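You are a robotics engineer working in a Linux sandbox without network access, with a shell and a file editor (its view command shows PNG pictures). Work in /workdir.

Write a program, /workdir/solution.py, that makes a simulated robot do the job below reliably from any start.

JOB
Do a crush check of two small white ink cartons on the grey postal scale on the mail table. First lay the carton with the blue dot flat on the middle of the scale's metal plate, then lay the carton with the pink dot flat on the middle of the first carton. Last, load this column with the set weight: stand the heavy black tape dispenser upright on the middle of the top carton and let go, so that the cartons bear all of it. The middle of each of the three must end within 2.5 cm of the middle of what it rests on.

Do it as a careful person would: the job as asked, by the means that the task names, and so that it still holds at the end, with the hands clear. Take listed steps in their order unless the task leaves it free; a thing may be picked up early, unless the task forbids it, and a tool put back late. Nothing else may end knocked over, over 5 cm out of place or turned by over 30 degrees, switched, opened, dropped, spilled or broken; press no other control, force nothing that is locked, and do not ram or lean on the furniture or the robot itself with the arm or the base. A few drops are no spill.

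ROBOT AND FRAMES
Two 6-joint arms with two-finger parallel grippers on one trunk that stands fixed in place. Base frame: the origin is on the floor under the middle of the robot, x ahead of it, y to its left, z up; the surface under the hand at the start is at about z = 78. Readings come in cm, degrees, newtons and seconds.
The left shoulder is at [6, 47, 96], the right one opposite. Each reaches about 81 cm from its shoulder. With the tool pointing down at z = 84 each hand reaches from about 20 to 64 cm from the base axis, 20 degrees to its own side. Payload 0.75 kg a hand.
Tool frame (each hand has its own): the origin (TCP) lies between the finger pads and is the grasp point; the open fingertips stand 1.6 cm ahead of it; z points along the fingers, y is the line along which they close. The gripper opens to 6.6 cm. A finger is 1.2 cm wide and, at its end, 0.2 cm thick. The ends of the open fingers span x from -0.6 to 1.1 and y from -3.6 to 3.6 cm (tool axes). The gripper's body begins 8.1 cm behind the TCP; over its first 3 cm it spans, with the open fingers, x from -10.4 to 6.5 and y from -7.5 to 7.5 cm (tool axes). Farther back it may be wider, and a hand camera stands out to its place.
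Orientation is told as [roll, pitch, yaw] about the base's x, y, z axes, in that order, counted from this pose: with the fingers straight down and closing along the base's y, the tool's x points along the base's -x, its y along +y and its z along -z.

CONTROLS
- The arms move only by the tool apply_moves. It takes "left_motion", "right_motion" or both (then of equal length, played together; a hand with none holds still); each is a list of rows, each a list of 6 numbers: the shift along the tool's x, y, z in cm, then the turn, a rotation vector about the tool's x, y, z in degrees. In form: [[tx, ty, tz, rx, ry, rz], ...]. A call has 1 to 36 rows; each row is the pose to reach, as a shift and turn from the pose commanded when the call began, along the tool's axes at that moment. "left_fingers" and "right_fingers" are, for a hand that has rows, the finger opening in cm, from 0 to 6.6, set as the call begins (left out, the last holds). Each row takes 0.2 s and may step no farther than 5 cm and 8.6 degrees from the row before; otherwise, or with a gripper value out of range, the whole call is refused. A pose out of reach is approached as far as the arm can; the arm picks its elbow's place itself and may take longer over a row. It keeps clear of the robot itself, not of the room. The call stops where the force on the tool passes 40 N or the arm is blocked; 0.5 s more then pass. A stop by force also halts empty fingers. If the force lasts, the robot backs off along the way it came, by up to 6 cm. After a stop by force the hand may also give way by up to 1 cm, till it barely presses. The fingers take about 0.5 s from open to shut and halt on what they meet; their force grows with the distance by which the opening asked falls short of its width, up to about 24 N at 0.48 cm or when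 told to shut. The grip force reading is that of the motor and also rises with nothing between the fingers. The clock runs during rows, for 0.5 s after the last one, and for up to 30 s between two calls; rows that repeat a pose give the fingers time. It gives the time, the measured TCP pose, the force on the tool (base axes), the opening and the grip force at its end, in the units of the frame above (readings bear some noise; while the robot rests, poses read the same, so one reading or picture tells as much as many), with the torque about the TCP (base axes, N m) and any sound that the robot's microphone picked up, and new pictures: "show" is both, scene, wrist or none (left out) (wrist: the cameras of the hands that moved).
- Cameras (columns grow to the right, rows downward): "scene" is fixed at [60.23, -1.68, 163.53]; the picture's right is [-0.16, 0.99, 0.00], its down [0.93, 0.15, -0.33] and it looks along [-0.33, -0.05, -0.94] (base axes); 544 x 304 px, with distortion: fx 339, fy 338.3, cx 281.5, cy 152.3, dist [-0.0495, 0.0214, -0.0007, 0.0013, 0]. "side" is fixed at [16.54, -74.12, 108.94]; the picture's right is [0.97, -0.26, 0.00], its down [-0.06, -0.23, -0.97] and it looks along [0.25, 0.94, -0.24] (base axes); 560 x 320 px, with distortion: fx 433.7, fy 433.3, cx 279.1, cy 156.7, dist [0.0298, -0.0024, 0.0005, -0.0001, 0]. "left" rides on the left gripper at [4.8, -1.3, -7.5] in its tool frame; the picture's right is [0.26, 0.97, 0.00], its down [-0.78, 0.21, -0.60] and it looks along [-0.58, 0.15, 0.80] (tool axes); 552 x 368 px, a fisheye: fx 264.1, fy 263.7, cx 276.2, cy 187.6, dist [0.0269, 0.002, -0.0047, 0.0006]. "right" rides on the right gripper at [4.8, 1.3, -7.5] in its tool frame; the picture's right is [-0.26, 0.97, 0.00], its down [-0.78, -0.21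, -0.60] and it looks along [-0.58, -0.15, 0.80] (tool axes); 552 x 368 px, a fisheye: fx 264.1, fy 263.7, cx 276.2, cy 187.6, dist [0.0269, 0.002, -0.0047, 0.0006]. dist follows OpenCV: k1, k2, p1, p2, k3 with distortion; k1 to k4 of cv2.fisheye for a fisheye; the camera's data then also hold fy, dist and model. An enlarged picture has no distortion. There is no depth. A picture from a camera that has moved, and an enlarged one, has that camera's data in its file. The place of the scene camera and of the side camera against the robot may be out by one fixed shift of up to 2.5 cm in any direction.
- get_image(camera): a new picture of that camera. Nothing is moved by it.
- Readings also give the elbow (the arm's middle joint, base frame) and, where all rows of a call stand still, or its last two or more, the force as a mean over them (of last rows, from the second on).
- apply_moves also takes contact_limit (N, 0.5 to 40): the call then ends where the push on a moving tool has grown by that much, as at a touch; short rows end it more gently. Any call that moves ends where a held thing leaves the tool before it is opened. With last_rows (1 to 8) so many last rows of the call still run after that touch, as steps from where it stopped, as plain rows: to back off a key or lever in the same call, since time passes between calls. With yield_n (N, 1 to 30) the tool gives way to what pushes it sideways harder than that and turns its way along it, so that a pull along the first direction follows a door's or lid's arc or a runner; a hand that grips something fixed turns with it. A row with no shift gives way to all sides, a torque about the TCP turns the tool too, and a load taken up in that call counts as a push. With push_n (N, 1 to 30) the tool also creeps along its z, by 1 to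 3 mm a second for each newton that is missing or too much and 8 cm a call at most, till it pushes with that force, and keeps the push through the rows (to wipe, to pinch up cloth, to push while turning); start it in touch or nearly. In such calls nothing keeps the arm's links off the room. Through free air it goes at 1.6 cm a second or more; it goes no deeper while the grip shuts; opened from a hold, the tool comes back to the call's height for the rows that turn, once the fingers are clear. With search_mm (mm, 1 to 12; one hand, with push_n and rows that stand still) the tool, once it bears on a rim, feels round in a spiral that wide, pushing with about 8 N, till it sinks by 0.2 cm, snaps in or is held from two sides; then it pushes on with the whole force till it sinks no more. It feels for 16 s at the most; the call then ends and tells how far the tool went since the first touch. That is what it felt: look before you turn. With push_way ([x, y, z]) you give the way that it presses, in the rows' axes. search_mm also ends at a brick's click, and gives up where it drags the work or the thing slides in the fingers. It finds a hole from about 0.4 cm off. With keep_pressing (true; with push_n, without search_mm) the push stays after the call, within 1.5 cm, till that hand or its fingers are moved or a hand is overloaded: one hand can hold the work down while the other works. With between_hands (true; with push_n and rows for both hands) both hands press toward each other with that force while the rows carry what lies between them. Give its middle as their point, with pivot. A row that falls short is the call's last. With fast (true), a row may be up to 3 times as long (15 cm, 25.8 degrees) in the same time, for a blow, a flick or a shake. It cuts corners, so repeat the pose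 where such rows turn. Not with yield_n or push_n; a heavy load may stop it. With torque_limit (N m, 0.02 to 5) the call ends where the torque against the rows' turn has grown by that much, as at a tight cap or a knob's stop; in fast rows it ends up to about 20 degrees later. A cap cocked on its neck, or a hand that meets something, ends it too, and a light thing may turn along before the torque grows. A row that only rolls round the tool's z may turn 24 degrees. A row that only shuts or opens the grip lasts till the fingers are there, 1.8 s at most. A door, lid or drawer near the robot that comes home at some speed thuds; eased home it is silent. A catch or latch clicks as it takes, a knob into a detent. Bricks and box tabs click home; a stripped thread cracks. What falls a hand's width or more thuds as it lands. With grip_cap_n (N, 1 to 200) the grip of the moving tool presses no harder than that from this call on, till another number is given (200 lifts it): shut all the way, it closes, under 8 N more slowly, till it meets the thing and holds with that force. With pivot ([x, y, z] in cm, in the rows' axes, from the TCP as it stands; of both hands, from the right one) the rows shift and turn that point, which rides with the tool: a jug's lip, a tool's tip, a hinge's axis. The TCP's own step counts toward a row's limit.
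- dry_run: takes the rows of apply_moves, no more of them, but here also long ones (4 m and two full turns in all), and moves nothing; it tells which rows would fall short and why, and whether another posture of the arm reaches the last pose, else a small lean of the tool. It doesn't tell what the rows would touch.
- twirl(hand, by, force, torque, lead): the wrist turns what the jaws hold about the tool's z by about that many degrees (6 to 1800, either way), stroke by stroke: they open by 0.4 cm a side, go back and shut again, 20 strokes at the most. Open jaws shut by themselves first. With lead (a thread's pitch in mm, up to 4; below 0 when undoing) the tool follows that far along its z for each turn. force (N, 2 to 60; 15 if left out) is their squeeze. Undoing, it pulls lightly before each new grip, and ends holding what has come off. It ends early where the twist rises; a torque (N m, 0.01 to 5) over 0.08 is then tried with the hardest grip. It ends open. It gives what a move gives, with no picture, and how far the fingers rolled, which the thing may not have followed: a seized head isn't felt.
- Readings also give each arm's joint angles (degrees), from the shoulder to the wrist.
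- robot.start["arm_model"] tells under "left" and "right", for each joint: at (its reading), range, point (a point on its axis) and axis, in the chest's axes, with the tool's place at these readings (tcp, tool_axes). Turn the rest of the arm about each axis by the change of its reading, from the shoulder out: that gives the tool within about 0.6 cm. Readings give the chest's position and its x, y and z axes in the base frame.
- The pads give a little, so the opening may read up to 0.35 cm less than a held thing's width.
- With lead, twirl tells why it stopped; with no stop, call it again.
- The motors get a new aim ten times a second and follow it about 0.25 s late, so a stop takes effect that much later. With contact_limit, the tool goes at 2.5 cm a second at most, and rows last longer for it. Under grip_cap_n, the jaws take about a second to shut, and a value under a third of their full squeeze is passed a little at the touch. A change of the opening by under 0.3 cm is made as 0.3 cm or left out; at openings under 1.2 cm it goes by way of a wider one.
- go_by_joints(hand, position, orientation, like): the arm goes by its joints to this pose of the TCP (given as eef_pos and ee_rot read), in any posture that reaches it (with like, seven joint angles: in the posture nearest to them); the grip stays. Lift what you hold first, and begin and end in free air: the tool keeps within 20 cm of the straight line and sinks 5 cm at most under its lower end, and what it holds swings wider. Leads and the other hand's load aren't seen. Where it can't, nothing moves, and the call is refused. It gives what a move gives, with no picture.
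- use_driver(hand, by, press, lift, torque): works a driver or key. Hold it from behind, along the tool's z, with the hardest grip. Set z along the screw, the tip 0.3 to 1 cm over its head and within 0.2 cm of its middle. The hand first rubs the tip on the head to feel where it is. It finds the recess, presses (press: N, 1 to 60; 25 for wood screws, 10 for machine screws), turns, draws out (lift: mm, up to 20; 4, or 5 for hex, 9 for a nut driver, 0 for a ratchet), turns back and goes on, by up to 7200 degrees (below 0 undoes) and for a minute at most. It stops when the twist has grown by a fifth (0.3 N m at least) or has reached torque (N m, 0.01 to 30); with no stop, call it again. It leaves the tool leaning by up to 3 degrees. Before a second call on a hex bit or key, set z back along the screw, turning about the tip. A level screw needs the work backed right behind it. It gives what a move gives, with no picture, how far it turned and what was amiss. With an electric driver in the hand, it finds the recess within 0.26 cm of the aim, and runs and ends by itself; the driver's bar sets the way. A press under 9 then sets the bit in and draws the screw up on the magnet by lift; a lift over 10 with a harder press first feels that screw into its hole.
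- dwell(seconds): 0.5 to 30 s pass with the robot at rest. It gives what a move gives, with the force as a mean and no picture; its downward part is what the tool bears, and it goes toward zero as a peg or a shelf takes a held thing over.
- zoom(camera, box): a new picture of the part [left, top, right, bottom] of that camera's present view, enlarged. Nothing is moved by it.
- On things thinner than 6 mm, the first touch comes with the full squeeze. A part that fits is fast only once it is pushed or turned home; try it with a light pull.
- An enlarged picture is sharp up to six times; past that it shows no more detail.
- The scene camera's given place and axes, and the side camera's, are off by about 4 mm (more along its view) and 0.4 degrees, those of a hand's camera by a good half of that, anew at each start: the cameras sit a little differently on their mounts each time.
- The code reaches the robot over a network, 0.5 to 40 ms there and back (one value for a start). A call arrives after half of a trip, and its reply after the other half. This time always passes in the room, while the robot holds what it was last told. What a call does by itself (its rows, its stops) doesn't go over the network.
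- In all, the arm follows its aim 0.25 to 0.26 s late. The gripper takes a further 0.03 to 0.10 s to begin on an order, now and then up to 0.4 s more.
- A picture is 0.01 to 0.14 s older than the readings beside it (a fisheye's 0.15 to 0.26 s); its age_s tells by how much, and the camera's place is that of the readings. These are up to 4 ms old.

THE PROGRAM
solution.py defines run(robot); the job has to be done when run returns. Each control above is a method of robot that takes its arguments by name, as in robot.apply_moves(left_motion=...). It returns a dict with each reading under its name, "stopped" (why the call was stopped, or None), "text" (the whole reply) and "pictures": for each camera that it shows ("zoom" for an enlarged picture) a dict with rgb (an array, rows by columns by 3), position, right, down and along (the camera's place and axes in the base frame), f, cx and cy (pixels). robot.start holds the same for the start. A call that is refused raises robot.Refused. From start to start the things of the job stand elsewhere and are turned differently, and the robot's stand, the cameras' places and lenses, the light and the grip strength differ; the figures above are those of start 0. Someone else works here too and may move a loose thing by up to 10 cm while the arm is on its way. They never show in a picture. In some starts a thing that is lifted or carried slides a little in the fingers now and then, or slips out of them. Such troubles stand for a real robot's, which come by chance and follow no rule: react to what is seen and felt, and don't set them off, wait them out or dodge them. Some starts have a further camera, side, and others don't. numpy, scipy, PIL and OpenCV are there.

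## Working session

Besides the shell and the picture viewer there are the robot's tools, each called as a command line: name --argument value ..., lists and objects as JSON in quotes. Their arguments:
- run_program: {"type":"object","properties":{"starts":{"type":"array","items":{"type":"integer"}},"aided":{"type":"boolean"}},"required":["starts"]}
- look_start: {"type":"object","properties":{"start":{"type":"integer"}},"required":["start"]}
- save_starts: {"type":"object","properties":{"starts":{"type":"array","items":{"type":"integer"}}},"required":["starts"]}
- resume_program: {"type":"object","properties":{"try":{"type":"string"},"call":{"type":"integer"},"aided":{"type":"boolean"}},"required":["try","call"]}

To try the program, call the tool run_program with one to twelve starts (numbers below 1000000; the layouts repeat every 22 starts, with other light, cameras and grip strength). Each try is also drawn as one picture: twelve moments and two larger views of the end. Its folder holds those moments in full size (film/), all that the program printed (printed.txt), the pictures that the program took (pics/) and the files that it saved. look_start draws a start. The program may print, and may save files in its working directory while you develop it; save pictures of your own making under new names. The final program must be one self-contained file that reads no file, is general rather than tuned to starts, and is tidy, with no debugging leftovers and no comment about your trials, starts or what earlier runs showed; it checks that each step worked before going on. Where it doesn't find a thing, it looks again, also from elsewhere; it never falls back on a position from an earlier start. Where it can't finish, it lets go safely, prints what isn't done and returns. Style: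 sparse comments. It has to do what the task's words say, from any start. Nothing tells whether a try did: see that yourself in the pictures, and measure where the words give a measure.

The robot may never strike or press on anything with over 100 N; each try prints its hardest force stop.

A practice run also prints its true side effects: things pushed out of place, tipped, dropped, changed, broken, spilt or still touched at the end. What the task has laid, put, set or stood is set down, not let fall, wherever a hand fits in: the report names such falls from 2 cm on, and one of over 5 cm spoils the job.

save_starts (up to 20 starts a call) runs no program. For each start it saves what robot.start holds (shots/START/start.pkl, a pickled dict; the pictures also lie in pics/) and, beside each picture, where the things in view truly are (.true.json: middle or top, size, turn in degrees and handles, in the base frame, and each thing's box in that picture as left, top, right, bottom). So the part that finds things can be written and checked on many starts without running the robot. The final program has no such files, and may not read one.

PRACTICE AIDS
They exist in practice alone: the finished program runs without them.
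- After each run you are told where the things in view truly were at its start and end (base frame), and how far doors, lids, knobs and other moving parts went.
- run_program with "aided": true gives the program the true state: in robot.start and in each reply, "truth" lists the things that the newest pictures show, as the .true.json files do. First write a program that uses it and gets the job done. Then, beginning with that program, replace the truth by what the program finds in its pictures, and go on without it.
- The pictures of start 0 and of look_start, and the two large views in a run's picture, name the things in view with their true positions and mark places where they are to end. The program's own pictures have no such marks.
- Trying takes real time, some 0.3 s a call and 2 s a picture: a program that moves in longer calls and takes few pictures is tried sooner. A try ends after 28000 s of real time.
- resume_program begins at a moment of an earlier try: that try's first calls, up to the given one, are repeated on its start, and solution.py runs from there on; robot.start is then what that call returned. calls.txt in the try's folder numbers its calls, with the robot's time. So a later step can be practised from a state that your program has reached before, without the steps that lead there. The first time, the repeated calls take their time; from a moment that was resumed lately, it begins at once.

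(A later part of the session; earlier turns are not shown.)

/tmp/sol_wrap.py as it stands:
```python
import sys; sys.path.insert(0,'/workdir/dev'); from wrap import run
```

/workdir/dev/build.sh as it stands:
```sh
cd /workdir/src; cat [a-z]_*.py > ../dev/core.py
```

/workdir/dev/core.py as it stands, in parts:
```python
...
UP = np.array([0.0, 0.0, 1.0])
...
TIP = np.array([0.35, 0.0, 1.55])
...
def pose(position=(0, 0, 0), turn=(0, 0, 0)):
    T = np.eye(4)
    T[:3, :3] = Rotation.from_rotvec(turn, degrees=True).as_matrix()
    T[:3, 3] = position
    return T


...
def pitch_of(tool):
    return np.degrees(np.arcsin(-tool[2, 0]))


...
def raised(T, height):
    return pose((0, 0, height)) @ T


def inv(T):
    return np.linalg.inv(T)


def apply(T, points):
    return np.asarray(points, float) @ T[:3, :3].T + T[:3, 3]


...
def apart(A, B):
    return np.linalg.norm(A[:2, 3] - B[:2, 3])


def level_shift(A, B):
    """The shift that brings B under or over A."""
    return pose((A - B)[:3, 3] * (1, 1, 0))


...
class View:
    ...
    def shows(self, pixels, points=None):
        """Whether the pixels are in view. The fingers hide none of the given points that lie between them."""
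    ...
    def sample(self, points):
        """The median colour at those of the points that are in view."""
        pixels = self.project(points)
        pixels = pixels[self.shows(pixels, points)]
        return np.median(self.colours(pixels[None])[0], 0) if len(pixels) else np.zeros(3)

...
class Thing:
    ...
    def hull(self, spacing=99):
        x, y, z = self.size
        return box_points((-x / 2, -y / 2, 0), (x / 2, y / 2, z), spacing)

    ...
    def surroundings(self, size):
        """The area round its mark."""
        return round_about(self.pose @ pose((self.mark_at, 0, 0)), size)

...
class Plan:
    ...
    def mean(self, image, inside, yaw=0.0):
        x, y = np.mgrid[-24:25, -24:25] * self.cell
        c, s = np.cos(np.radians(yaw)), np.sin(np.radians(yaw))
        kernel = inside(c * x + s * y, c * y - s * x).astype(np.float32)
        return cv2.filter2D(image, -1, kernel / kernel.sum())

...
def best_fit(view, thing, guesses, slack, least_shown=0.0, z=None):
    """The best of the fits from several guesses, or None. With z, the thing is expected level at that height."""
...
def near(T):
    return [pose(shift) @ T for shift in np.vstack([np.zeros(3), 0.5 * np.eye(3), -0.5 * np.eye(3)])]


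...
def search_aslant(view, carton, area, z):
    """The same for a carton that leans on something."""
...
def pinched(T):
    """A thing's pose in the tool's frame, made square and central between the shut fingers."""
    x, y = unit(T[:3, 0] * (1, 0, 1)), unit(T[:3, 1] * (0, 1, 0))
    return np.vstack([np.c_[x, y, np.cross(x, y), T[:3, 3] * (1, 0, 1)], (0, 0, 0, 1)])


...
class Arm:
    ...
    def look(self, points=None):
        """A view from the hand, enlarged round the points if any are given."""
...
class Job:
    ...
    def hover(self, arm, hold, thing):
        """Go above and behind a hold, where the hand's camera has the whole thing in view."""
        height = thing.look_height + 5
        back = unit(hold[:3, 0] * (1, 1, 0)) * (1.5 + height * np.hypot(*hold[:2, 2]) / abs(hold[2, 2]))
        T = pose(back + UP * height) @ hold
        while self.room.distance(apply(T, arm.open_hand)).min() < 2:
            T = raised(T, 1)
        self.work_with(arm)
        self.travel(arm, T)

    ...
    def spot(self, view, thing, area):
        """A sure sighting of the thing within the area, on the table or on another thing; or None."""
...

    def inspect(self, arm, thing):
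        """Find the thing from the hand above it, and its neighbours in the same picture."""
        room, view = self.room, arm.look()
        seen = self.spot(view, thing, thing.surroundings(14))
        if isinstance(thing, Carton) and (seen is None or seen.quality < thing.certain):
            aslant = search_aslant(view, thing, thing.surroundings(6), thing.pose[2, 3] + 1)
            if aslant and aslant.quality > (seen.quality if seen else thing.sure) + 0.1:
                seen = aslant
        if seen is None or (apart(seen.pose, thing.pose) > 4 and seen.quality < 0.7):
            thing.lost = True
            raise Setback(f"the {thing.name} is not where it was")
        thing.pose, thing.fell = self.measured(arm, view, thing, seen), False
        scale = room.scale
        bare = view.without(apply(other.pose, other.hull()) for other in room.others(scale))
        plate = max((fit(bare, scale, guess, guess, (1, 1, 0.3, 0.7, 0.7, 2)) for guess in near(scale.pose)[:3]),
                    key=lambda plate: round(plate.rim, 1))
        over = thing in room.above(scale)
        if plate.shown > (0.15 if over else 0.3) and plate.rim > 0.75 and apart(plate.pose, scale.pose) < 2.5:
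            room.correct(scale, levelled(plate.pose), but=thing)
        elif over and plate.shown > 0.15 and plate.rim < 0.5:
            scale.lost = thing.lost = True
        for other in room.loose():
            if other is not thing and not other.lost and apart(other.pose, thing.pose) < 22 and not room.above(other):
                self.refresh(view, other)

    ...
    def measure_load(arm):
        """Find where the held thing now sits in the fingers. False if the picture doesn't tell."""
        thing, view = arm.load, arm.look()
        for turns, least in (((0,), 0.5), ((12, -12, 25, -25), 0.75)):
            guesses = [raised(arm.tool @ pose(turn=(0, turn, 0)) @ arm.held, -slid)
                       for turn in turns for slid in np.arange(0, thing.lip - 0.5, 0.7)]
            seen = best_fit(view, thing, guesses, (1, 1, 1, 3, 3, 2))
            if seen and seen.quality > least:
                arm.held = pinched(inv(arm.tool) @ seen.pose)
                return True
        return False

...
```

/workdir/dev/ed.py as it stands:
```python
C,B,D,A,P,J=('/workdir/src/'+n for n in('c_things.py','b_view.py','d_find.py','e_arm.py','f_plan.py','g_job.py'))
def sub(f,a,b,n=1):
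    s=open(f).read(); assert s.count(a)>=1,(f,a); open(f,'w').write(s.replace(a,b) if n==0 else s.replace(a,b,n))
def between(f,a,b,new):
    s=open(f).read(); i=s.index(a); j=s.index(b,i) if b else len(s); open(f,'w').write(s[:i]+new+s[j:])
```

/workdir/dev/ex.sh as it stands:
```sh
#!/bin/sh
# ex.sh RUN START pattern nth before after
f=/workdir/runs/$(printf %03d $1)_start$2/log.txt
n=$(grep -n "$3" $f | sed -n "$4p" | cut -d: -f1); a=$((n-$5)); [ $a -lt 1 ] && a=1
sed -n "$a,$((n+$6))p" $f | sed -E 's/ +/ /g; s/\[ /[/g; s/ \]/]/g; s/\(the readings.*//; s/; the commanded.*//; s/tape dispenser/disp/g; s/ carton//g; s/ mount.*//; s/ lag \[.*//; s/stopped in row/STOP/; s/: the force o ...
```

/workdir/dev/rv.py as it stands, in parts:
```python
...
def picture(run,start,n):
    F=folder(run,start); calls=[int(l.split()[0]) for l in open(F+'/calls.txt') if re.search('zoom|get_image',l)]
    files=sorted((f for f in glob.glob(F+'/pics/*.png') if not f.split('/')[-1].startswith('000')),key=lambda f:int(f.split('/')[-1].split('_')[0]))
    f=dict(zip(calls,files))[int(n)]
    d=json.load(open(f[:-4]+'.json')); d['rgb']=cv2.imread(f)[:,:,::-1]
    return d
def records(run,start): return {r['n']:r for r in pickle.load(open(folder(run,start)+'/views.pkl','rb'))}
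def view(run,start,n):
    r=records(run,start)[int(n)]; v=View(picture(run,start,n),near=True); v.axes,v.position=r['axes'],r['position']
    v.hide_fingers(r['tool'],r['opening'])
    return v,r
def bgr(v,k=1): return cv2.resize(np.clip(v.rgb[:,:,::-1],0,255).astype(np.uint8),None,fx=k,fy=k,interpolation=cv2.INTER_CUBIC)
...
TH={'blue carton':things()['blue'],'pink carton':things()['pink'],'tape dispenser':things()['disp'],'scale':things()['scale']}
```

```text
truly, parts that move: postal scale tare button slides from 0 (shut) to 2 (open) mm: -0 at the start, -0 to -0 on the way, -0 at the end; postal scale power button slides from 0 (shut) to 2 (open) mm: -0 at the start, -0 to -0 on the way, -0 at the end; postal scale unit switch turns from -7 (shut) to 7 (open) degrees: -7 at the start, -7 to -7 on the way, -7 at the end; scale pan slides from -1 (shut) to 7 (open) mm: 0.5 at the start, 0.5 to 3.3 on the way, 2.3 at the end; disc duplicator copy button slides from 0 (shut) to 2 (open) mm: -0 at the start, -0 to -0 on the way, -0 at the end; disc duplicator check button slides from 0 (shut) to 2 (open) mm: -0 at the start, -0 to -0 on the way, -0 at the end; disc duplicator power switch turns from -7 (shut) to 7 (open) degrees: -7 at the start, -7 to -7 on the way, -7 at the end; label printer print button slides from 0 (shut) to 2 (open) mm: -0 at the start, -0 to -0 on the way, -0 at the end
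stack: blue carton, left hand
the blue carton has shifted
stack: blue carton, left hand
pull: pink carton, right hand
pull: pink carton, left hand
stack: pink carton, left hand
relay: tape dispenser, right hand
stack: tape dispenser, left hand
done

start 109: the program ran to its end; ended at 510 s after 235 calls; force stops 0; side effects: none; picture: runs/028_start109/film.png
truly, at the start (base frame, cm): cyan ink box middle [32.3, -2.7, 79.2], turned 90.0 degrees; postal scale pan top [51.0, 17.0, 82.4], turned -90.0 degrees; magenta ink box middle [55.2, 2.7, 79.2], turned 90.0 degrees; tape dispenser middle [43.9, -10.3, 81.6], turned -180.0 degrees; postal scale tare button middle [38.8, 22.2, 81.3], slid to -0.0 (shut 0.0, open 0.2); postal scale unit switch middle [38.8, 10.0, 81.5], turned to -7.0 degrees (shut -7.0, open 7.0); postal scale power button middle [38.8, 24.8, 81.3], slid to -0.0 (shut 0.0, open 0.2); scale pan middle [51.0, 17.0, 82.1], slid to 0.05 (shut -0.1, open 0.7); postal scale middle [48.0, 17.0, 79.5], turned -90.0 degrees; disc duplicator copy button middle [64.7, -14.0, 95.5], slid to -0.0 (shut 0.0, open 0.2); disc duplicator check button middle [64.7, -17.3, 95.5], slid to -0.0 (shut 0.0, open 0.2); blunt pencil middle [52.0, -30.2, 78.4], turned -93.0 degrees; disc duplicator power switch middle [69.0, -17.0, 98.5], turned to -7.0 degrees (shut -7.0, open 7.0); blunt pencil middle [55.0, -30.2, 78.4], turned -84.0 degrees; mail table far left drawer middle [48.3, -2.3, 65.6], slid to 0.0 (shut 0.0, open 35.2); duplicator master tray middle [70.7, -11.0, 87.3], slid to 0.0 (shut 0.0, open 14.5)
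truly, at the end (base frame, cm): cyan ink box middle [51.3, 16.9, 83.5], turned 56.0 degrees; postal scale pan top [51.0, 17.0, 82.3], turned -90.0 degrees; magenta ink box middle [35.8, -12.5, 79.2], turned 61.0 degrees; tape dispenser middle [33.8, -0.5, 81.6], turned 165.0 degrees; coaster with transfer middle [40.0, -56.0, 78.2], turned -85.0 degrees; postal scale power button middle [38.8, 24.8, 81.3], slid to -0.0 (shut 0.0, open 0.2); postal scale tare button middle [38.8, 22.2, 81.3], slid to -0.0 (shut 0.0, open 0.2); coaster with transfer middle [40.0, -67.0, 78.2], turned -80.0 degrees; coaster heat press power switch middle [55.5, -49.0, 80.1], turned to -7.0 degrees (shut -7.0, open 7.0); blunt pencil middle [52.0, -30.2, 78.4], turned -93.0 degrees; blunt pencil middle [55.0, -30.2, 78.4], turned -84.0 degrees; postal scale unit switch middle [38.8, 10.0, 81.5], turned to -7.0 degrees (shut -7.0, open 7.0); postal scale middle [48.0, 17.0, 79.5], turned -90.0 degrees; scale pan middle [51.0, 17.0, 82.0], slid to 0.06 (shut -0.1, open 0.7)
truly, parts that move: postal scale tare button slides from 0 (shut) to 2 (open) mm: -0 at the start, -0 to -0 on the way, -0 at the end; postal scale unit switch turns from -7 (shut) to 7 (open) degrees: -7 at the start, -7 to -7 on the way, -7 at the end; postal scale power button slides from 0 (shut) to 2 (open) mm: -0 at the start, -0 to -0 on the way, -0 at the end; scale pan slides from -1 (shut) to 7 (open) mm: 0.5 at the start, 0.5 to 2.3 on the way, 0.6 at the end; disc duplicator copy button slides from 0 (shut) to 2 (open) mm: -0 at the start, -0 to -0 on the way, -0 at the end; disc duplicator check button slides from 0 (shut) to 2 (open) mm: -0 at the start, -0 to -0 on the way, -0 at the end; disc duplicator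 power switch turns from -7 (shut) to 7 (open) degrees: -7 at the start, -7 to -7 on the way, -7 at the end; mail table far left drawer slides from 0 (shut) to 352 (open) mm: 0 at the start, 0 to 0 on the way, 0 at the end
stack: blue carton, left hand
the pink carton is not where it was
the pink carton is not where it was
the pink carton is not where it was
relay: tape dispenser, right hand
the pink carton is not where it was
the pink carton is not where it was
the pink carton is not where it was
the pink carton is not where it was
the pink carton is not where it was
the pink carton is not where it was
the pink carton is not where it was
the pink carton is not where it was
pull: pink carton, left hand
pull: pink carton, right hand
relay: pink carton, right hand
the pink carton is not where it was
the pink carton is not where it was
the pink carton is not where it was
the pink carton is not where it was
not done: the pink carton is not in place, the tape dispenser is not in place

start 110: the program ran to its end; ended at 288 s after 160 calls; force stops 0; side effects: none; picture: runs/028_start110/film.png
truly, at the start (base frame, cm): cyan ink box middle [38.6, -12.2, 79.2], turned 90.0 degrees; postal scale pan top [51.0, 12.0, 82.4], turned -90.0 degrees; magenta ink box middle [36.0, -4.0, 79.2], turned 90.0 degrees; tape dispenser middle [39.5, -29.1, 81.6], turned -180.0 degrees; blunt pencil middle [52.0, -35.2, 78.4], turned -93.0 degrees; disc duplicator check button middle [64.7, -22.3, 95.5], slid to -0.0 (shut 0.0, open 0.2); blunt pencil middle [55.0, -35.2, 78.4], turned -84.0 degrees; postal scale unit switch middle [38.8, 5.0, 81.5], turned to -7.0 degrees (shut -7.0, open 7.0); disc duplicator copy button middle [64.7, -19.0, 95.5],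 slid to -0.0 (shut 0.0, open 0.2); disc duplicator power switch middle [69.0, -22.0, 98.5], turned to -7.0 degrees (shut -7.0, open 7.0); postal scale tare button middle [38.8, 17.2, 81.3], slid to -0.0 (shut 0.0, open 0.2); postal scale power button middle [38.8, 19.8, 81.3], slid to -0.0 (shut 0.0, open 0.2); coaster heat press power switch middle [55.5, -54.0, 80.1], turned to -7.0 degrees (shut -7.0, open 7.0); scale pan middle [51.0, 12.0, 82.1], slid to 0.05 (shut -0.1, open 0.7); postal scale middle [48.0, 12.0, 79.5], turned -90.0 degrees; coaster with transfer middle [40.0, -61.0, 78.2], turned -85.0 degrees
truly, at the end (base frame, cm): cyan ink box middle [51.3, 11.7, 83.4], turned -128.0 degrees; postal scale pan top [51.0, 12.0, 82.2], turned -90.0 degrees; magenta ink box middle [51.1, 11.9, 85.8], turned 52.0 degrees; tape dispenser middle [51.3, 11.9, 90.6], turned 141.0 degrees; coaster with transfer middle [40.0, -61.0, 78.2], turned -85.0 degrees; postal scale power button middle [38.8, 19.8, 81.3], slid to -0.0 (shut 0.0, open 0.2); postal scale tare button middle [38.8, 17.2, 81.3], slid to -0.0 (shut 0.0, open 0.2); blunt pencil middle [52.0, -35.2, 78.4], turned -93.0 degrees; coaster heat press power switch middle [55.5, -54.0, 80.1], turned to -7.0 degrees (shut -7.0, open 7.0); coaster with transfer middle [40.0, -72.0, 78.2], turned -80.0 degrees; blunt pencil middle [55.0, -35.2, 78.4], turned -84.0 degrees
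truly, parts that move: disc duplicator check button slides from 0 (shut) to 2 (open) mm: -0 at the start, -0 to -0 on the way, -0 at the end; postal scale unit switch turns from -7 (shut) to 7 (open) degrees: -7 at the start, -7 to -7 on the way, -7 at the end; disc duplicator copy button slides from 0 (shut) to 2 (open) mm: -0 at the start, -0 to -0 on the way, -0 at the end; disc duplicator power switch turns from -7 (shut) to 7 (open) degrees: -7 at the start, -7 to -7 on the way, -7 at the end; postal scale tare button slides from 0 (shut) to 2 (open) mm: -0 at the start, -0 to -0 on the way, -0 at the end; postal scale power button slides from 0 (shut) to 2 (open) mm: -0 at the start, -0 to -0 on the way, -0 at the end; coaster heat press power switch turns from -7 (shut) to 7 (open) degrees: -7 at the start, -7 to -7 on the way, -7 at the end; scale pan slides from -1 (shut) to 7 (open) mm: 0.5 at the start, 0.5 to 2.4 on the way, 2.3 at the end
relay: blue carton, right hand
the right arm was stopped
relay: blue carton, right hand
stack: blue carton, left hand
stack: pink carton, left hand
relay: tape dispenser, right hand
stack: tape dispenser, left hand
done
```

```bash
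cd /workdir/dev; ./ex.sh 28 109 "not where" 1 6 0; cat > /tmp/v1.py <<'E'
import sys; sys.path.insert(0,'/workdir/dev')
from rv import *
R=records(28,109); th=TH['pink carton']; ims=[]
for n,r in R.items():
    t=r['truth'].get('magenta ink box')
    if r['load'] or t['_n']!=n: continue
    v,_=view(28,109,n); T=r['poses']['pink carton']
    s=best_fit(v,th,near(T),(2,2,1,2,2,4))
    if s is None: continue
    i,o=(v.sample(apply(s.pose,th.dot.circle.points*(k,k,1))) for k in (.65,1.35))
    print(n,r['side'],f'm{s.mark:.2f} r{s.rim:.2f} t{s.tint:.2f} s{s.shown:.2f}',i.round(),o.round(),round(float(np.log((i+20)/(o+20))@th.dot.colour),3))
    ims.append((n,bgr(v)))
ims=dict(ims); ks=sorted(ims)
pick=[ks[i] for i in (4,6,-6,-1)]; print(pick)
cv2.imwrite('/tmp/a.png',np.vstack([np.hstack([cv2.resize(ims[k],(552,368)) for k in pick[:2]]),np.hstack([cv2.resize(ims[k],(552,368)) for k in pick[2:]])]))
E
python3 /tmp/v1.py
```

```text
 #35 63.9s l 11r [50.97 4.16 90.03] F[3.3 -2.9 5.7] o6.59 d49 
 #36 get_image 'left'}
 search pink z78.0: (55.1,2.3,77.9 y1 t1.4) m1.00 r0.44 s0.76 TRUE(55.2,2.7,78.0 y0 t0)@36
 search pink z82.2: None TRUE(55.2,2.7,78.0 y0 t0)@36
 search pink z84.8: None TRUE(55.2,2.7,78.0 y0 t0)@36
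 search pink z79.0: (55.1,2.3,77.9 y1 t1.6) m1.00 r0.44 s0.76 TRUE(55.2,2.7,78.0 y0 t0)@36
PRINT the pink is not where it was
11 left m0.48 r0.66 t1.00 s1.00 [238. 219. 255.] [240. 253. 273.] 0.126
34 left m0.00 r0.66 t0.00 s0.27 [0. 0. 0.] [0. 0. 0.] 0.0
36 left m1.00 r0.43 t1.00 s0.76 [236. 217. 268.] [236. 253. 279.] 0.143
43 left m1.00 r0.41 t1.00 s0.77 [236. 226. 278.] [236. 253. 279.] 0.103
50 left m1.00 r0.51 t1.00 s0.79 [236. 212. 262.] [235. 253. 278.] 0.163
57 right m0.19 r0.81 t1.00 s0.91 [181. 136. 165.] [186. 192. 205.] 0.283
80 left m0.35 r0.38 t1.00 s0.70 [237. 223. 272.] [237. 253. 277.] 0.119
87 right m0.18 r0.78 t1.00 s0.86 [172. 124. 151.] [180. 180. 187.] 0.29
94 left m1.00 r0.40 t1.00 s0.77 [236. 226. 278.] [237. 252. 278.] 0.102
101 right m0.29 r0.84 t1.00 s0.85 [162. 103. 128.] [165. 165. 171.] 0.39
108 left m1.00 r0.99 t1.00 s0.79 [238. 201. 245.] [238. 253. 275.] 0.211
111 right m1.00 r0.99 t1.00 s1.00 [180. 121. 148.] [193. 197. 206.] 0.37
114 left m1.00 r0.36 t1.00 s0.80 [238. 198. 245.] [239. 253. 275.] 0.222
121 right m1.00 r1.00 t1.00 s1.00 [190. 138. 169.] [196. 203. 217.] 0.317
123 right m1.00 r0.88 t1.00 s0.87 [183. 120. 149.] [190. 191. 199.] 0.371
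130 right m1.00 r0.99 t1.00 s1.00 [214. 156. 192.] [220. 229. 244.] 0.322
133 left m1.00 r0.66 t1.00 s0.81 [237. 185. 224.] [238. 255. 273.] 0.289
136 right m1.00 r0.95 t1.00 s1.00 [206. 151. 186.] [213. 222. 238.] 0.317
138 right m1.00 r0.88 t1.00 s0.83 [163. 105. 131.] [175. 175. 182.] 0.382
145 right m1.00 r0.95 t1.00 s1.00 [192. 140. 171.] [198. 206. 220.] 0.319
147 right m1.00 r0.87 t1.00 s0.85 [165. 107. 133.] [171. 171. 178.] 0.374
154 right m1.00 r1.00 t1.00 s1.00 [201. 147. 180.] [208. 217. 231.] 0.321
157 left m1.00 r0.59 t1.00 s0.78 [238. 208. 254.] [238. 254. 275.] 0.181
160 left m0.70 r0.90 t1.00 s0.64 [179. 115. 148.] [155. 155. 161.] 0.389
172 left m1.00 r0.73 t1.00 s1.00 [241. 198. 239.] [241. 253. 270.] 0.228
175 right m1.00 r1.00 t1.00 s0.99 [190. 140. 172.] [200. 209. 224.] 0.314
177 right m1.00 r0.97 t1.00 s0.97 [92. 58. 71.] [103. 102. 105.] 0.345
189 right m1.00 r0.96 t1.00 s1.00 [179. 119. 146.] [192. 194. 203.] 0.367
191 right m1.00 r0.90 t1.00 s1.00 [79. 52. 67.] [81. 79. 80.] 0.298
212 left m0.22 r0.27 t0.00 s1.00 [238. 253. 276.] [238. 252. 275.] -0.003
219 left m0.48 r0.36 t0.74 s1.00 [238. 237. 277.] [238. 253. 277.] 0.059
226 left m0.52 r0.54 t1.00 s1.00 [239. 226. 271.] [239. 252. 276.] 0.1
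233 left m0.52 r0.61 t1.00 s1.00 [239. 221. 262.] [239. 253. 275.] 0.124
[50, 80, 189, 233]
```

View /tmp/a.png

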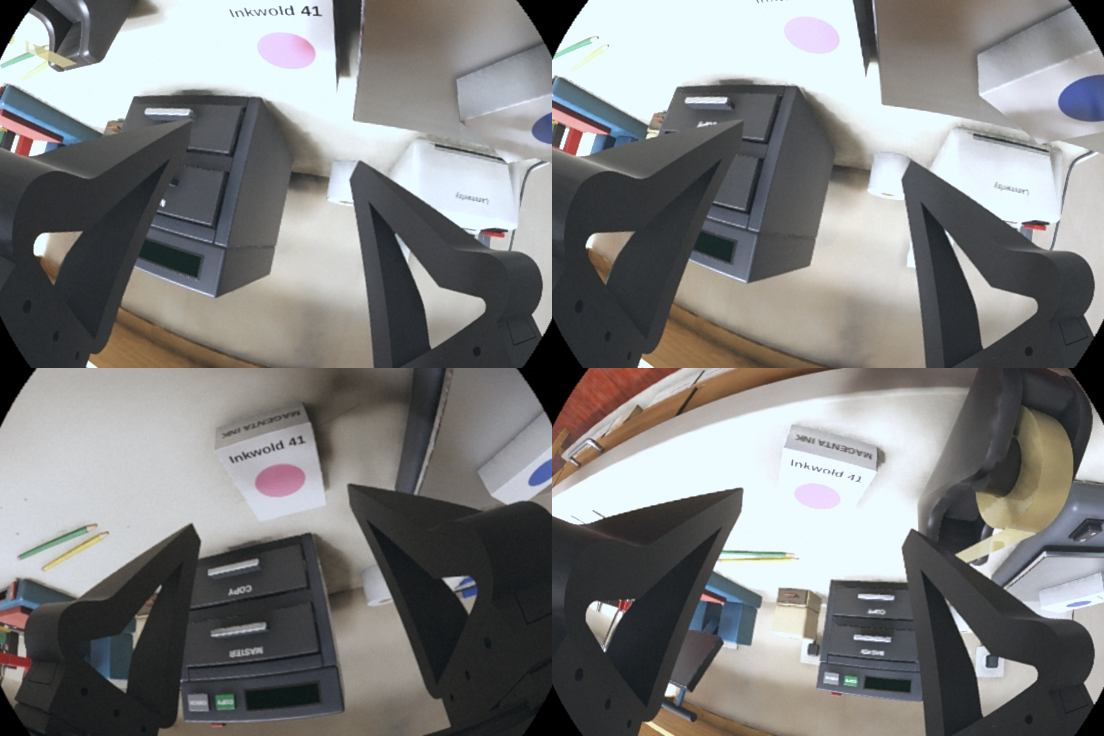

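```bash
cd /workdir/dev; cat > /tmp/v1.py <<'E'
import sys; sys.path.insert(0,'/workdir/dev')
from rv import *
R=records(28,109)
for n,r in R.items():
    if r['side']!='left': continue
    p=picture(28,109,n); g=p['rgb'].astype(float)
    print(n,p['rgb'].shape[:2],f"z{r['tool'][2,3]:.0f} p{pitch_of(r['tool']):.0f} mean{g.mean():.0f} lin{((g/255)**2.2).mean():.2f} med{np.median(g):.0f} sat{(g.min(-1)>249).mean():.2f}",end=' | ')
print()
out=[]
for F in sorted(glob.glob('/workdir/runs/02[5-8]_start*')):
    run,start=int(F.split('/')[-1][:3]),int(F.split('start')[-1])
    try: R=records(run,start)
    except Exception: continue
    for side in('left','right'):
        s=[(picture(run,start,n)['rgb'].min(-1)>247).mean() for n,r in R.items() if r['side']==side and not r['load']]
        if s: out.append((round(float(max(s)),2),run,start,side))
print(sorted(out)[::-1][:12])
E
python3 /tmp/v1.py
```

```text
9 (368, 552) z96 p-1 mean136 lin0.36 med128 sat0.10 | 11 (368, 552) z88 p20 mean134 lin0.36 med114 sat0.12 | 13 (552, 552) z83 p20 mean132 lin0.32 med129 sat0.03 | 19 (368, 552) z82 p20 mean144 lin0.41 med133 sat0.19 | 24 (368, 552) z87 p20 mean131 lin0.33 med130 sat0.07 | 34 (368, 552) z92 p20 mean137 lin0.36 med129 sat0.10 | 36 (368, 552) z90 p45 mean135 lin0.35 med119 sat0.11 | 43 (368, 552) z90 p45 mean139 lin0.37 med125 sat0.13 | 50 (368, 552) z89 p45 mean133 lin0.34 med117 sat0.10 | 80 (368, 552) z90 p45 mean140 lin0.38 med128 sat0.13 | 94 (368, 552) z90 p45 mean144 lin0.39 med133 sat0.16 | 108 (368, 552) z89 p44 mean131 lin0.34 med118 sat0.09 | 114 (368, 552) z90 p45 mean143 lin0.38 med139 sat0.11 | 133 (368, 552) z90 p45 mean138 lin0.36 med134 sat0.09 | 157 (368, 552) z89 p45 mean135 lin0.35 med123 sat0.11 | 160 (552, 552) z84 p45 mean123 lin0.28 med129 sat0.00 |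 172 (368, 552) z89 p35 mean146 lin0.41 med152 sat0.15 | 212 (368, 552) z88 p35 mean138 lin0.38 med125 sat0.16 | 219 (368, 552) z88 p35 mean138 lin0.38 med119 sat0.16 | 226 (368, 552) z88 p35 mean138 lin0.38 med128 sat0.16 | 233 (368, 552) z88 p35 mean131 lin0.35 med112 sat0.11 | 
[(0.19, 28, 107, 'right'), (0.17, 28, 109, 'left'), (0.08, 28, 107, 'left'), (0.07, 28, 101, 'right'), (0.05, 27, 13, 'left'), (0.05, 27, 11, 'left'), (0.04, 25, 12, 'left'), (0.03, 25, 14, 'left'), (0.03, 25, 9, 'left'), (0.02, 28, 106, 'right'), (0.02, 28, 102, 'left'), (0.02, 28, 101, 'left')]
```

```bash
cd /workdir; cat > solution.py <<'E'
import numpy as np
def run(robot):
    a=robot.get_image(camera='left')['pictures']['left']['rgb']
    print('full',a[50:160,215:345].mean((0,1)),(a[50:160,215:345].min(-1)>249).mean())
    for box in ([215,50,345,160],[150,10,420,200]):
        b=robot.zoom(camera='left',box=box)['pictures']['zoom']['rgb']; print(box,b.shape,b.mean((0,1)),(b.min(-1)>249).mean())
E
```

```text
(no output)
```

resume_program --try "runs/028_start109" --call 232

```text
start 109: the program ran to its end; ended at 500 s after 3 calls; force stops 0; side effects: none; picture: runs/029_start109/film.png
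truly, at the start (base frame, cm): cyan ink box middle [32.3, -2.7, 79.2], turned 90.0 degrees; postal scale pan top [51.0, 17.0, 82.4], turned -90.0 degrees; magenta ink box middle [55.2, 2.7, 79.2], turned 90.0 degrees; tape dispenser middle [43.9, -10.3, 81.6], turned -180.0 degrees; postal scale tare button middle [38.8, 22.2, 81.3], slid to -0.0 (shut 0.0, open 0.2); postal scale unit switch middle [38.8, 10.0, 81.5], turned to -7.0 degrees (shut -7.0, open 7.0); postal scale power button middle [38.8, 24.8, 81.3], slid to -0.0 (shut 0.0, open 0.2); scale pan middle [51.0, 17.0, 82.1], slid to 0.05 (shut -0.1, open 0.7); postal scale middle [48.0, 17.0, 79.5], turned -90.0 degrees; disc duplicator copy button middle [64.7, -14.0, 95.5], slid to -0.0 (shut 0.0, open 0.2); disc duplicator check button middle [64.7, -17.3, 95.5], slid to -0.0 (shut 0.0, open 0.2); blunt pencil middle [52.0, -30.2, 78.4], turned -93.0 degrees; disc duplicator power switch middle [69.0, -17.0, 98.5], turned to -7.0 degrees (shut -7.0, open 7.0); blunt pencil middle [55.0, -30.2, 78.4], turned -84.0 degrees; mail table far left drawer middle [48.3, -2.3, 65.6], slid to 0.0 (shut 0.0, open 35.2); duplicator master tray middle [70.7, -11.0, 87.3], slid to 0.0 (shut 0.0, open 14.5)
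truly, at the end (base frame, cm): cyan ink box middle [51.3, 16.9, 83.5], turned 56.0 degrees; postal scale pan top [51.0, 17.0, 82.3], turned -90.0 degrees; magenta ink box middle [35.8, -12.5, 79.2], turned 61.0 degrees; tape dispenser middle [33.8, -0.5, 81.6], turned 165.0 degrees; postal scale unit switch middle [38.8, 10.0, 81.5], turned to -7.0 degrees (shut -7.0, open 7.0); mail table far left drawer middle [48.3, -2.3, 65.6], slid to 0.0 (shut 0.0, open 35.2); coaster with transfer middle [40.0, -56.0, 78.2], turned -85.0 degrees; postal scale tare button middle [38.8, 22.2, 81.3], slid to -0.0 (shut 0.0, open 0.2); postal scale middle [48.0, 17.0, 79.5], turned -90.0 degrees; blunt pencil middle [52.0, -30.2, 78.4], turned -93.0 degrees; scale pan middle [51.0, 17.0, 82.0], slid to 0.06 (shut -0.1, open 0.7); postal scale power button middle [38.8, 24.8, 81.3], slid to -0.0 (shut 0.0, open 0.2); blunt pencil middle [55.0, -30.2, 78.4], turned -84.0 degrees; disc duplicator copy button middle [64.7, -14.0, 95.5], slid to -0.0 (shut 0.0, open 0.2); coaster with transfer middle [40.0, -67.0, 78.2], turned -80.0 degrees; disc duplicator check button middle [64.7, -17.3, 95.5], slid to -0.0 (shut 0.0, open 0.2)
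truly, parts that move: postal scale tare button slides from 0 (shut) to 2 (open) mm: -0 at the start, -0 to -0 on the way, -0 at the end; postal scale unit switch turns from -7 (shut) to 7 (open) degrees: -7 at the start, -7 to -7 on the way, -7 at the end; postal scale power button slides from 0 (shut) to 2 (open) mm: -0 at the start, -0 to -0 on the way, -0 at the end; scale pan slides from -1 (shut) to 7 (open) mm: 0.5 at the start, 0.5 to 2.3 on the way, 0.6 at the end; disc duplicator copy button slides from 0 (shut) to 2 (open) mm: -0 at the start, -0 to -0 on the way, -0 at the end; disc duplicator check button slides from 0 (shut) to 2 (open) mm: -0 at the start, -0 to -0 on the way, -0 at the end; disc duplicator power switch turns from -7 (shut) to 7 (open) degrees: -7 at the start, -7 to -7 on the way, -7 at the end; mail table far left drawer slides from 0 (shut) to 352 (open) mm: 0 at the start, 0 to 0 on the way, 0 at the end
full [247.09195804 244.64566434 241.44370629] 0.6733566433566434
[215, 50, 345, 160] (552, 552, 3) [182.97410274 170.44441819 160.36009701] 0.0
[150, 10, 420, 200] (552, 552, 3) [138.4831082  128.50786009 116.63401531] 0.03445967233774417
```

```bash
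cd /workdir/dev; cp /tmp/sol_wrap.py ../solution.py; cat > /tmp/e3.py <<'E'
import sys; sys.path.insert(0,'/workdir/dev')
from ed import *
between(J,"    def inspect(self, arm, thing):","        if seen is None or (apart(seen.pose, thing.pose) > 4",'''    def sight(self, view, thing):
        """A sure sighting of the thing near its last place, level or leaning; or None."""
        seen = self.spot(view, thing, thing.surroundings(14))
        if isinstance(thing, Carton) and (seen is None or seen.quality < thing.certain):
            aslant = search_aslant(view, thing, thing.surroundings(6), thing.pose[2, 3] + 1)
            if aslant and aslant.quality > (seen.quality if seen else thing.sure) + 0.1:
                return aslant
        return seen

    def inspect(self, arm, thing):
        """Find the thing from the hand above it, and its neighbours in the same picture."""
        room, view = self.room, arm.look()
        seen = self.sight(view, thing)
        if seen is None or seen.quality < 0.7:
            # An enlarged picture is exposed for what it shows.
            closer = self.sight(arm.look(apply((seen or thing).pose, thing.hull())), thing)
            seen = max(filter(None, (seen, closer)), key=lambda seen: seen.quality, default=None)
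''')
sub(J,'''        T = pose(back + UP * height) @ hold
''','''        T = pose(back + UP * height) @ level_shift(thing.pose, pose(apply(hold, TIP))) @ hold
''')
between(J,"        thing, view = arm.load, arm.look()\n","            guesses = [raised(arm.tool @ pose(turn=(0, turn, 0))",'''        thing, view = arm.load, arm.look()
        for turns, least in (((0,), 0.5), ((12, -12, 25, -25), 0.75), ((0, 12, -12, 25, -25), 0.65)):
            if len(turns) > 4:
                view = arm.look(apply(arm.tool @ arm.held, thing.hull()))
''')
E
python3 /tmp/e3.py && sh build.sh; ./ex.sh 28 106 "met something" 1 22 3; grep -c "load False" ../runs/02[78]*/log.txt | grep -v ":0"
```

```text
 #31 63.2s l 5r [37.5 -8.37 84.62] F[-2.4 0.8 -7.2] o6.60 d53 
APPROACH
plan stack blue left x0.0 z0.6 p28 h0 c0.6 from (37.0,-5.3,77.5 y4 t0.0) to (51.5,17.9,81.7 y-33 t0.0)
 #32 67.8s l 20r [30.57 -5.67 87.51] F[-7.7 27.6 -2.2] o6.60 d56 
 #33 get_image 'left'}
 search blue z78.0: (37.7,-3.6,77.6 y6 t1.6) m1.00 r1.00 s1.00 TRUE(37.0,-5.5,78.0 y4 t0)@33
 error left [-2.93 -0.55 1.65] -> (37.8,-4.1,77.5 y4 t0.0)
 fit scale: (51.6,18.1,77.5 y1 t0.2) m0.00 r0.92 s0.36 TRUE(51.0,17.0,78.0 y0 t0)@33
 fit scale: (51.7,18.1,77.4 y1 t0.2) m0.00 r0.92 s0.36 TRUE(51.0,17.0,78.0 y0 t0)@33
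 fit scale: (51.6,18.1,77.5 y1 t0.2) m0.00 r0.96 s0.36 TRUE(51.0,17.0,78.0 y0 t0)@33
 fit pink: (57.4,-12.9,77.6 y1 t0.2) m1.00 r1.00 s0.58 TRUE(57.3,-14.7,78.0 y0 t0)@33
 fit disp: (37.0,-17.9,77.4 y1 t0.1) m0.33 r0.55 s0.28 TRUE(35.8,-18.4,78.0 y0 t0)@33
plan stack blue left x0.0 z0.6 p28 h0 c0.5 from (37.8,-4.1,77.5 y4 t0.0) to (51.6,18.1,81.9 y-32 t0.0)
PRINT stack: blue, left hand
TAKE
LINE_UP
 #34 72.0s l 16r [37.46 -4.07 82.47] F[-2.6 3.7 4.9] o6.60 d58 
 #35 zoom 'left'
 best blue: (37.7,-4.3,77.7 y5 t0.5) m1.00 r1.00 t1.0 s1.00 TRUE(37.0,-5.5,78.0 y4 t0)@35
 error left [-3. -1.04 1.29] -> (37.8,-4.3,77.7 y4 t0.0)
 #36 73.2s l 3r [37.26 -4.32 82.4] F[-11.4 28.6 0.2] o6.60 d58 
 #37 74.8s l 5r [37.62 -4.89 81.97] F[-1.3 3.9 10.2] o6.60 d58 
PRINT the left hand has met something
RECOVER
 #38 77.5s l 11r [37.49 -4.98 87.82] F[-0.7 1.5 -8.6] o6.60 d59 
APPROACH
../runs/027_start20/log.txt:1
../runs/028_start109/log.txt:1
```

```bash
cd /workdir/dev; cat > /tmp/e4.py <<'E'
import sys; sys.path.insert(0,'/workdir/dev')
from ed import *
between(J,"        thing, view = arm.load, arm.look()\n","    def check_support",'''        thing = arm.load
        for enlarged in (None, apply(arm.tool @ arm.held, thing.hull())):
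            view = arm.look(enlarged)
            for turns, least in (((0,), 0.5), ((12, -12, 25, -25), 0.75)):
                guesses = [raised(arm.tool @ pose(turn=(0, turn, 0)) @ arm.held, -slid)
                           for turn in turns for slid in np.arange(0, thing.lip - 0.5, 0.7)]
                seen = best_fit(view, thing, guesses, (1, 1, 1, 3, 3, 2))
                if seen and seen.quality > least:
                    arm.held = pinched(inv(arm.tool) @ seen.pose)
                    return True
        return False

''')
E
python3 /tmp/e4.py && sh build.sh; ./ex.sh 27 20 "load False" 1 6 8;  ./ex.sh 28 109 "load False" 1 3 0
```

```text
 best disp: (40.0,0.7,90.5 y-37 t0.3) m1.00 r0.58 t1.0 s0.52 TRUE(40.6,1.2,89.8 y-42 t0)@142
 load True moved [0.06 0. 0.04] [0. 0.51 0.]
 #143 264.4s l 12r [50.78 11.64 92.91] F[-17.7 11.3 -6.9] o5.78 d46 
 #144 get_image 'left'}
 best disp: (50.8,11.7,90.7 y-38 t0.3) m1.00 r0.48 t1.0 s0.51 TRUE(51.0,11.9,90.0 y-43 t2)@144
 best disp: (52.1,10.9,92.2 y-37 t25.4) m1.00 r0.60 t1.0 s0.77 TRUE(51.0,11.9,90.0 y-43 t2)@144
 load False moved [0. 0. 0.] [0. -0. 0.]
 #145 267.5s l 4r [51.01 11.5 92.94] F[-16.4 11.6 -7.7] o5.78 d47 
 #146 268.6s l 3r [50.82 11.47 92.52] F[1.5 -0.9 0.5] o5.78 d46 
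 #147 269.7s l 3r [50.85 11.5 92.06] F[3.8 -0.9 0.8] o5.78 d46 
 #148 270.8s l 3r [50.76 11.42 91.69] F[2.7 -0.1 0.3] o5.78 d46 
 #149 271.9s l 3r [50.78 11.52 91.08] F[0.1 0.7 0.1] o5.78 d46 
 #150 273.1s l 3r [50.82 11.59 90.72] F[-4.3 4.9 -1.5] o5.78 d46 
 #151 274.2s l 3r [51. 11.49 90.53] F[-1.7 0. 0.7] o5.78 d46 
 #152 275.3s l 3r [50.94 11.47 90.15] F[2.7 -3.3 1.2] o5.78 d46 
 #19 get_image 'left'}
 best blue: (32.3,-3.5,79.7 y0 t0.1) m1.00 r0.48 t1.0 s0.86 TRUE(32.4,-3.0,79.6 y0 t0)@19
 best blue: (32.4,-3.4,79.7 y-2 t6.7) m0.77 r0.41 t1.0 s0.84 TRUE(32.4,-3.0,79.6 y0 t0)@19
 load False moved [0. 0. 0.] [0. -0. 0.]
```

run_program --starts '[109,111,112,113,114,115,116,117,118,119,120,121]' --aided true

```text
start 109: the program ran to its end; ended at 219 s after 126 calls; force stops 0; side effects: none; picture: runs/030_start109/film.png
truly, at the start (base frame, cm): cyan ink box middle [32.3, -2.7, 79.2], turned 90.0 degrees; postal scale pan top [51.0, 17.0, 82.4], turned -90.0 degrees; magenta ink box middle [55.2, 2.7, 79.2], turned 90.0 degrees; tape dispenser middle [43.9, -10.3, 81.6], turned -180.0 degrees; postal scale tare button middle [38.8, 22.2, 81.3], slid to -0.0 (shut 0.0, open 0.2); postal scale unit switch middle [38.8, 10.0, 81.5], turned to -7.0 degrees (shut -7.0, open 7.0); postal scale power button middle [38.8, 24.8, 81.3], slid to -0.0 (shut 0.0, open 0.2); scale pan middle [51.0, 17.0, 82.1], slid to 0.05 (shut -0.1, open 0.7); postal scale middle [48.0, 17.0, 79.5], turned -90.0 degrees; disc duplicator copy button middle [64.7, -14.0, 95.5], slid to -0.0 (shut 0.0, open 0.2); disc duplicator check button middle [64.7, -17.3, 95.5], slid to -0.0 (shut 0.0, open 0.2); blunt pencil middle [52.0, -30.2, 78.4], turned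 -93.0 degrees; disc duplicator power switch middle [69.0, -17.0, 98.5], turned to -7.0 degrees (shut -7.0, open 7.0); blunt pencil middle [55.0, -30.2, 78.4], turned -84.0 degrees; mail table far left drawer middle [48.3, -2.3, 65.6], slid to 0.0 (shut 0.0, open 35.2); duplicator master tray middle [70.7, -11.0, 87.3], slid to 0.0 (shut 0.0, open 14.5)
truly, at the end (base frame, cm): cyan ink box middle [52.0, 17.1, 83.4], turned 52.0 degrees; postal scale pan top [51.0, 17.0, 82.2], turned -90.0 degrees; magenta ink box middle [51.7, 17.2, 85.8], turned 52.0 degrees; tape dispenser middle [51.8, 17.4, 90.6], turned 142.0 degrees; coaster with transfer middle [40.0, -56.0, 78.2], turned -85.0 degrees; postal scale power button middle [38.8, 24.8, 81.3], slid to -0.0 (shut 0.0, open 0.2); postal scale tare button middle [38.8, 22.2, 81.3], slid to -0.0 (shut 0.0, open 0.2); coaster with transfer middle [40.0, -67.0, 78.2], turned -80.0 degrees; coaster heat press power switch middle [55.5, -49.0, 80.1], turned to -7.0 degrees (shut -7.0, open 7.0); blunt pencil middle [52.0, -30.2, 78.4], turned -93.0 degrees; blunt pencil middle [55.0, -30.2, 78.4], turned -84.0 degrees; postal scale middle [48.0, 17.0, 79.5], turned -90.0 degrees; postal scale unit switch middle [38.8, 10.0, 81.5], turned to -7.0 degrees (shut -7.0, open 7.0); scale pan middle [51.0, 17.0, 81.9], slid to 0.23 (shut -0.1, open 0.7)
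truly, parts that move: postal scale tare button slides from 0 (shut) to 2 (open) mm: -0 at the start, -0 to -0 on the way, -0 at the end; postal scale unit switch turns from -7 (shut) to 7 (open) degrees: -7 at the start, -7 to -7 on the way, -7 at the end; postal scale power button slides from 0 (shut) to 2 (open) mm: -0 at the start, -0 to -0 on the way, -0 at the end; scale pan slides from -1 (shut) to 7 (open) mm: 0.5 at the start, 0.5 to 3.5 on the way, 2.3 at the end; disc duplicator copy button slides from 0 (shut) to 2 (open) mm: -0 at the start, -0 to -0 on the way, -0 at the end; disc duplicator check button slides from 0 (shut) to 2 (open) mm: -0 at the start, -0 to -0 on the way, -0 at the end; disc duplicator power switch turns from -7 (shut) to 7 (open) degrees: -7 at the start, -7 to -7 on the way, -7 at the end; mail table far left drawer slides from 0 (shut) to 352 (open) mm: 0 at the start, 0 to 0 on the way, 0 at the end
stack: blue carton, left hand
pull: pink carton, left hand
the pink carton has shifted
stack: pink carton, left hand
relay: tape dispenser, right hand
stack: tape dispenser, left hand
done

start 111: the program ran to its end; ended at 285 s after 149 calls; force stops 0; side effects: none; picture: runs/030_start111/film.png
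truly, at the start (base frame, cm): cyan ink box middle [39.9, -10.4, 79.2], turned 90.0 degrees; postal scale pan top [51.0, 17.0, 82.4], turned -90.0 degrees; magenta ink box middle [47.9, 0.1, 79.2], turned 90.0 degrees; tape dispenser middle [37.1, -21.3, 81.6], turned -180.0 degrees; postal scale unit switch middle [38.8, 10.0, 81.5], turned to -7.0 degrees (shut -7.0, open 7.0); postal scale tare button middle [38.8, 22.2, 81.3], slid to -0.0 (shut 0.0, open 0.2); postal scale power button middle [38.8, 24.8, 81.3], slid to -0.0 (shut 0.0, open 0.2); scale pan middle [51.0, 17.0, 82.1], slid to 0.05 (shut -0.1, open 0.7); postal scale middle [48.0, 17.0, 79.5], turned -90.0 degrees; disc duplicator check button middle [64.7, -17.3, 95.5], slid to -0.0 (shut 0.0, open 0.2); disc duplicator copy button middle [64.7, -14.0, 95.5], slid to -0.0 (shut 0.0, open 0.2); blunt pencil middle [52.0, -30.2, 78.4], turned -93.0 degrees; blunt pencil middle [55.0, -30.2, 78.4], turned -84.0 degrees; disc duplicator power switch middle [69.0, -17.0, 98.5], turned to -7.0 degrees (shut -7.0, open 7.0); mail table far left drawer middle [48.3, -2.2, 65.6], slid to 0.0 (shut 0.0, open 35.2); label printer print button middle [71.6, 18.0, 86.8], slid to -0.0 (shut 0.0, open 0.2)
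truly, at the end (base frame, cm): cyan ink box middle [51.0, 16.7, 83.4], turned 56.0 degrees; postal scale pan top [51.0, 17.0, 82.2], turned -90.0 degrees; magenta ink box middle [50.5, 16.5, 85.8], turned 56.0 degrees; tape dispenser middle [50.4, 16.5, 90.6], turned 147.0 degrees; coaster with transfer middle [40.0, -56.0, 78.2], turned -85.0 degrees; postal scale power button middle [38.8, 24.8, 81.3], slid to -0.0 (shut 0.0, open 0.2); postal scale tare button middle [38.8, 22.2, 81.3], slid to -0.0 (shut 0.0, open 0.2); coaster with transfer middle [40.0, -67.0, 78.2], turned -80.0 degrees; coaster heat press power switch middle [55.5, -49.0, 80.1], turned to -7.0 degrees (shut -7.0, open 7.0); blunt pencil middle [52.0, -30.2, 78.4], turned -93.0 degrees; blunt pencil middle [55.0, -30.2, 78.4], turned -84.0 degrees; postal scale middle [48.0, 17.0, 79.5], turned -90.0 degrees; postal scale unit switch middle [38.8, 10.0, 81.5], turned to -7.0 degrees (shut -7.0, open 7.0); scale pan middle [51.0, 17.0, 81.9], slid to 0.23 (shut -0.1, open 0.7)
truly, parts that move: postal scale unit switch turns from -7 (shut) to 7 (open) degrees: -7 at the start, -7 to -7 on the way, -7 at the end; postal scale tare button slides from 0 (shut) to 2 (open) mm: -0 at the start, -0 to -0 on the way, -0 at the end; postal scale power button slides from 0 (shut) to 2 (open) mm: -0 at the start, -0 to -0 on the way, -0 at the end; scale pan slides from -1 (shut) to 7 (open) mm: 0.5 at the start, 0.5 to 3.4 on the way, 2.3 at the end; disc duplicator check button slides from 0 (shut) to 2 (open) mm: -0 at the start, -0 to -0 on the way, -0 at the end; disc duplicator copy button slides from 0 (shut) to 2 (open) mm: -0 at the start, -0 to -0 on the way, -0 at the end; disc duplicator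 power switch turns from -7 (shut) to 7 (open) degrees: -7 at the start, -7 to -7 on the way, -7 at the end; mail table far left drawer slides from 0 (shut) to 352 (open) mm: 0 at the start, 0 to 0 on the way, 0 at the end
relay: blue carton, right hand
stack: blue carton, left hand
stack: pink carton, left hand
relay: tape dispenser, right hand
the tape dispenser has shifted
relay: tape dispenser, right hand
stack: tape dispenser, left hand
done

start 112: the program ran to its end; ended at 286 s after 155 calls; force stops 0; side effects: none; picture: runs/030_start112/film.png
truly, at the start (base frame, cm): cyan ink box middle [33.7, -7.9, 79.2], turned 90.0 degrees; postal scale pan top [51.0, 17.0, 82.4], turned -90.0 degrees; magenta ink box middle [56.2, 2.2, 79.2], turned 90.0 degrees; tape dispenser middle [39.2, -20.2, 81.6], turned -180.0 degrees; postal scale unit switch middle [38.8, 10.0, 81.5], turned to -7.0 degrees (shut -7.0, open 7.0); postal scale tare button middle [38.8, 22.2, 81.3], slid to -0.0 (shut 0.0, open 0.2); postal scale power button middle [38.8, 24.8, 81.3], slid to -0.0 (shut 0.0, open 0.2); scale pan middle [51.0, 17.0, 82.1], slid to 0.05 (shut -0.1, open 0.7); postal scale middle [48.0, 17.0, 79.5], turned -90.0 degrees; disc duplicator copy button middle [64.7, -14.0, 95.5], slid to -0.0 (shut 0.0, open 0.2); disc duplicator check button middle [64.7, -17.3, 95.5], slid to -0.0 (shut 0.0, open 0.2); blunt pencil middle [52.0, -30.2, 78.4], turned -93.0 degrees; blunt pencil middle [55.0, -30.2, 78.4], turned -84.0 degrees; disc duplicator power switch middle [69.0, -17.0, 98.5], turned to -7.0 degrees (shut -7.0, open 7.0); mail table far left drawer middle [48.3, -2.3, 65.6], slid to 0.0 (shut 0.0, open 35.2); duplicator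 master tray middle [70.7, -11.0, 87.3], slid to 0.0 (shut 0.0, open 14.5)
truly, at the end (base frame, cm): cyan ink box middle [51.4, 16.8, 83.4], turned 57.0 degrees; postal scale pan top [51.0, 17.0, 82.2], turned -90.0 degrees; magenta ink box middle [51.5, 16.8, 85.8], turned 57.0 degrees; tape dispenser middle [51.4, 16.8, 90.6], turned 144.0 degrees; coaster with transfer middle [40.0, -56.0, 78.2], turned -85.0 degrees; postal scale power button middle [38.8, 24.8, 81.3], slid to -0.0 (shut 0.0, open 0.2); postal scale tare button middle [38.8, 22.2, 81.3], slid to -0.0 (shut 0.0, open 0.2); coaster with transfer middle [40.0, -67.0, 78.2], turned -80.0 degrees; coaster heat press power switch middle [55.5, -49.0, 80.1], turned to -7.0 degrees (shut -7.0, open 7.0); blunt pencil middle [52.0, -30.2, 78.4], turned -93.0 degrees; blunt pencil middle [55.0, -30.2, 78.4], turned -84.0 degrees; postal scale middle [48.0, 17.0, 79.5], turned -90.0 degrees; postal scale unit switch middle [38.8, 10.0, 81.5], turned to -7.0 degrees (shut -7.0, open 7.0); scale pan middle [51.0, 17.0, 81.9], slid to 0.23 (shut -0.1, open 0.7)
truly, parts that move: postal scale unit switch turns from -7 (shut) to 7 (open) degrees: -7 at the start, -7 to -7 on the way, -7 at the end; postal scale tare button slides from 0 (shut) to 2 (open) mm: -0 at the start, -0 to -0 on the way, -0 at the end; postal scale power button slides from 0 (shut) to 2 (open) mm: -0 at the start, -0 to -0 on the way, -0 at the end; scale pan slides from -1 (shut) to 7 (open) mm: 0.5 at the start, 0.5 to 3.5 on the way, 2.3 at the end; disc duplicator copy button slides from 0 (shut) to 2 (open) mm: -0 at the start, -0 to -0 on the way, -0 at the end; disc duplicator check button slides from 0 (shut) to 2 (open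) mm: -0 at the start, -0 to -0 on the way, -0 at the end; disc duplicator power switch turns from -7 (shut) to 7 (open) degrees: -7 at the start, -7 to -7 on the way, -7 at the end; mail table far left drawer slides from 0 (shut) to 352 (open) mm: 0 at the start, 0 to 0 on the way, 0 at the end
stack: blue carton, left hand
pull: pink carton, right hand
relay: pink carton, right hand
stack: pink carton, left hand
relay: tape dispenser, right hand
stack: tape dispenser, left hand
done

start 113: the program ran to its end; ended at 262 s after 147 calls; force stops 0; side effects: none; picture: runs/030_start113/film.png
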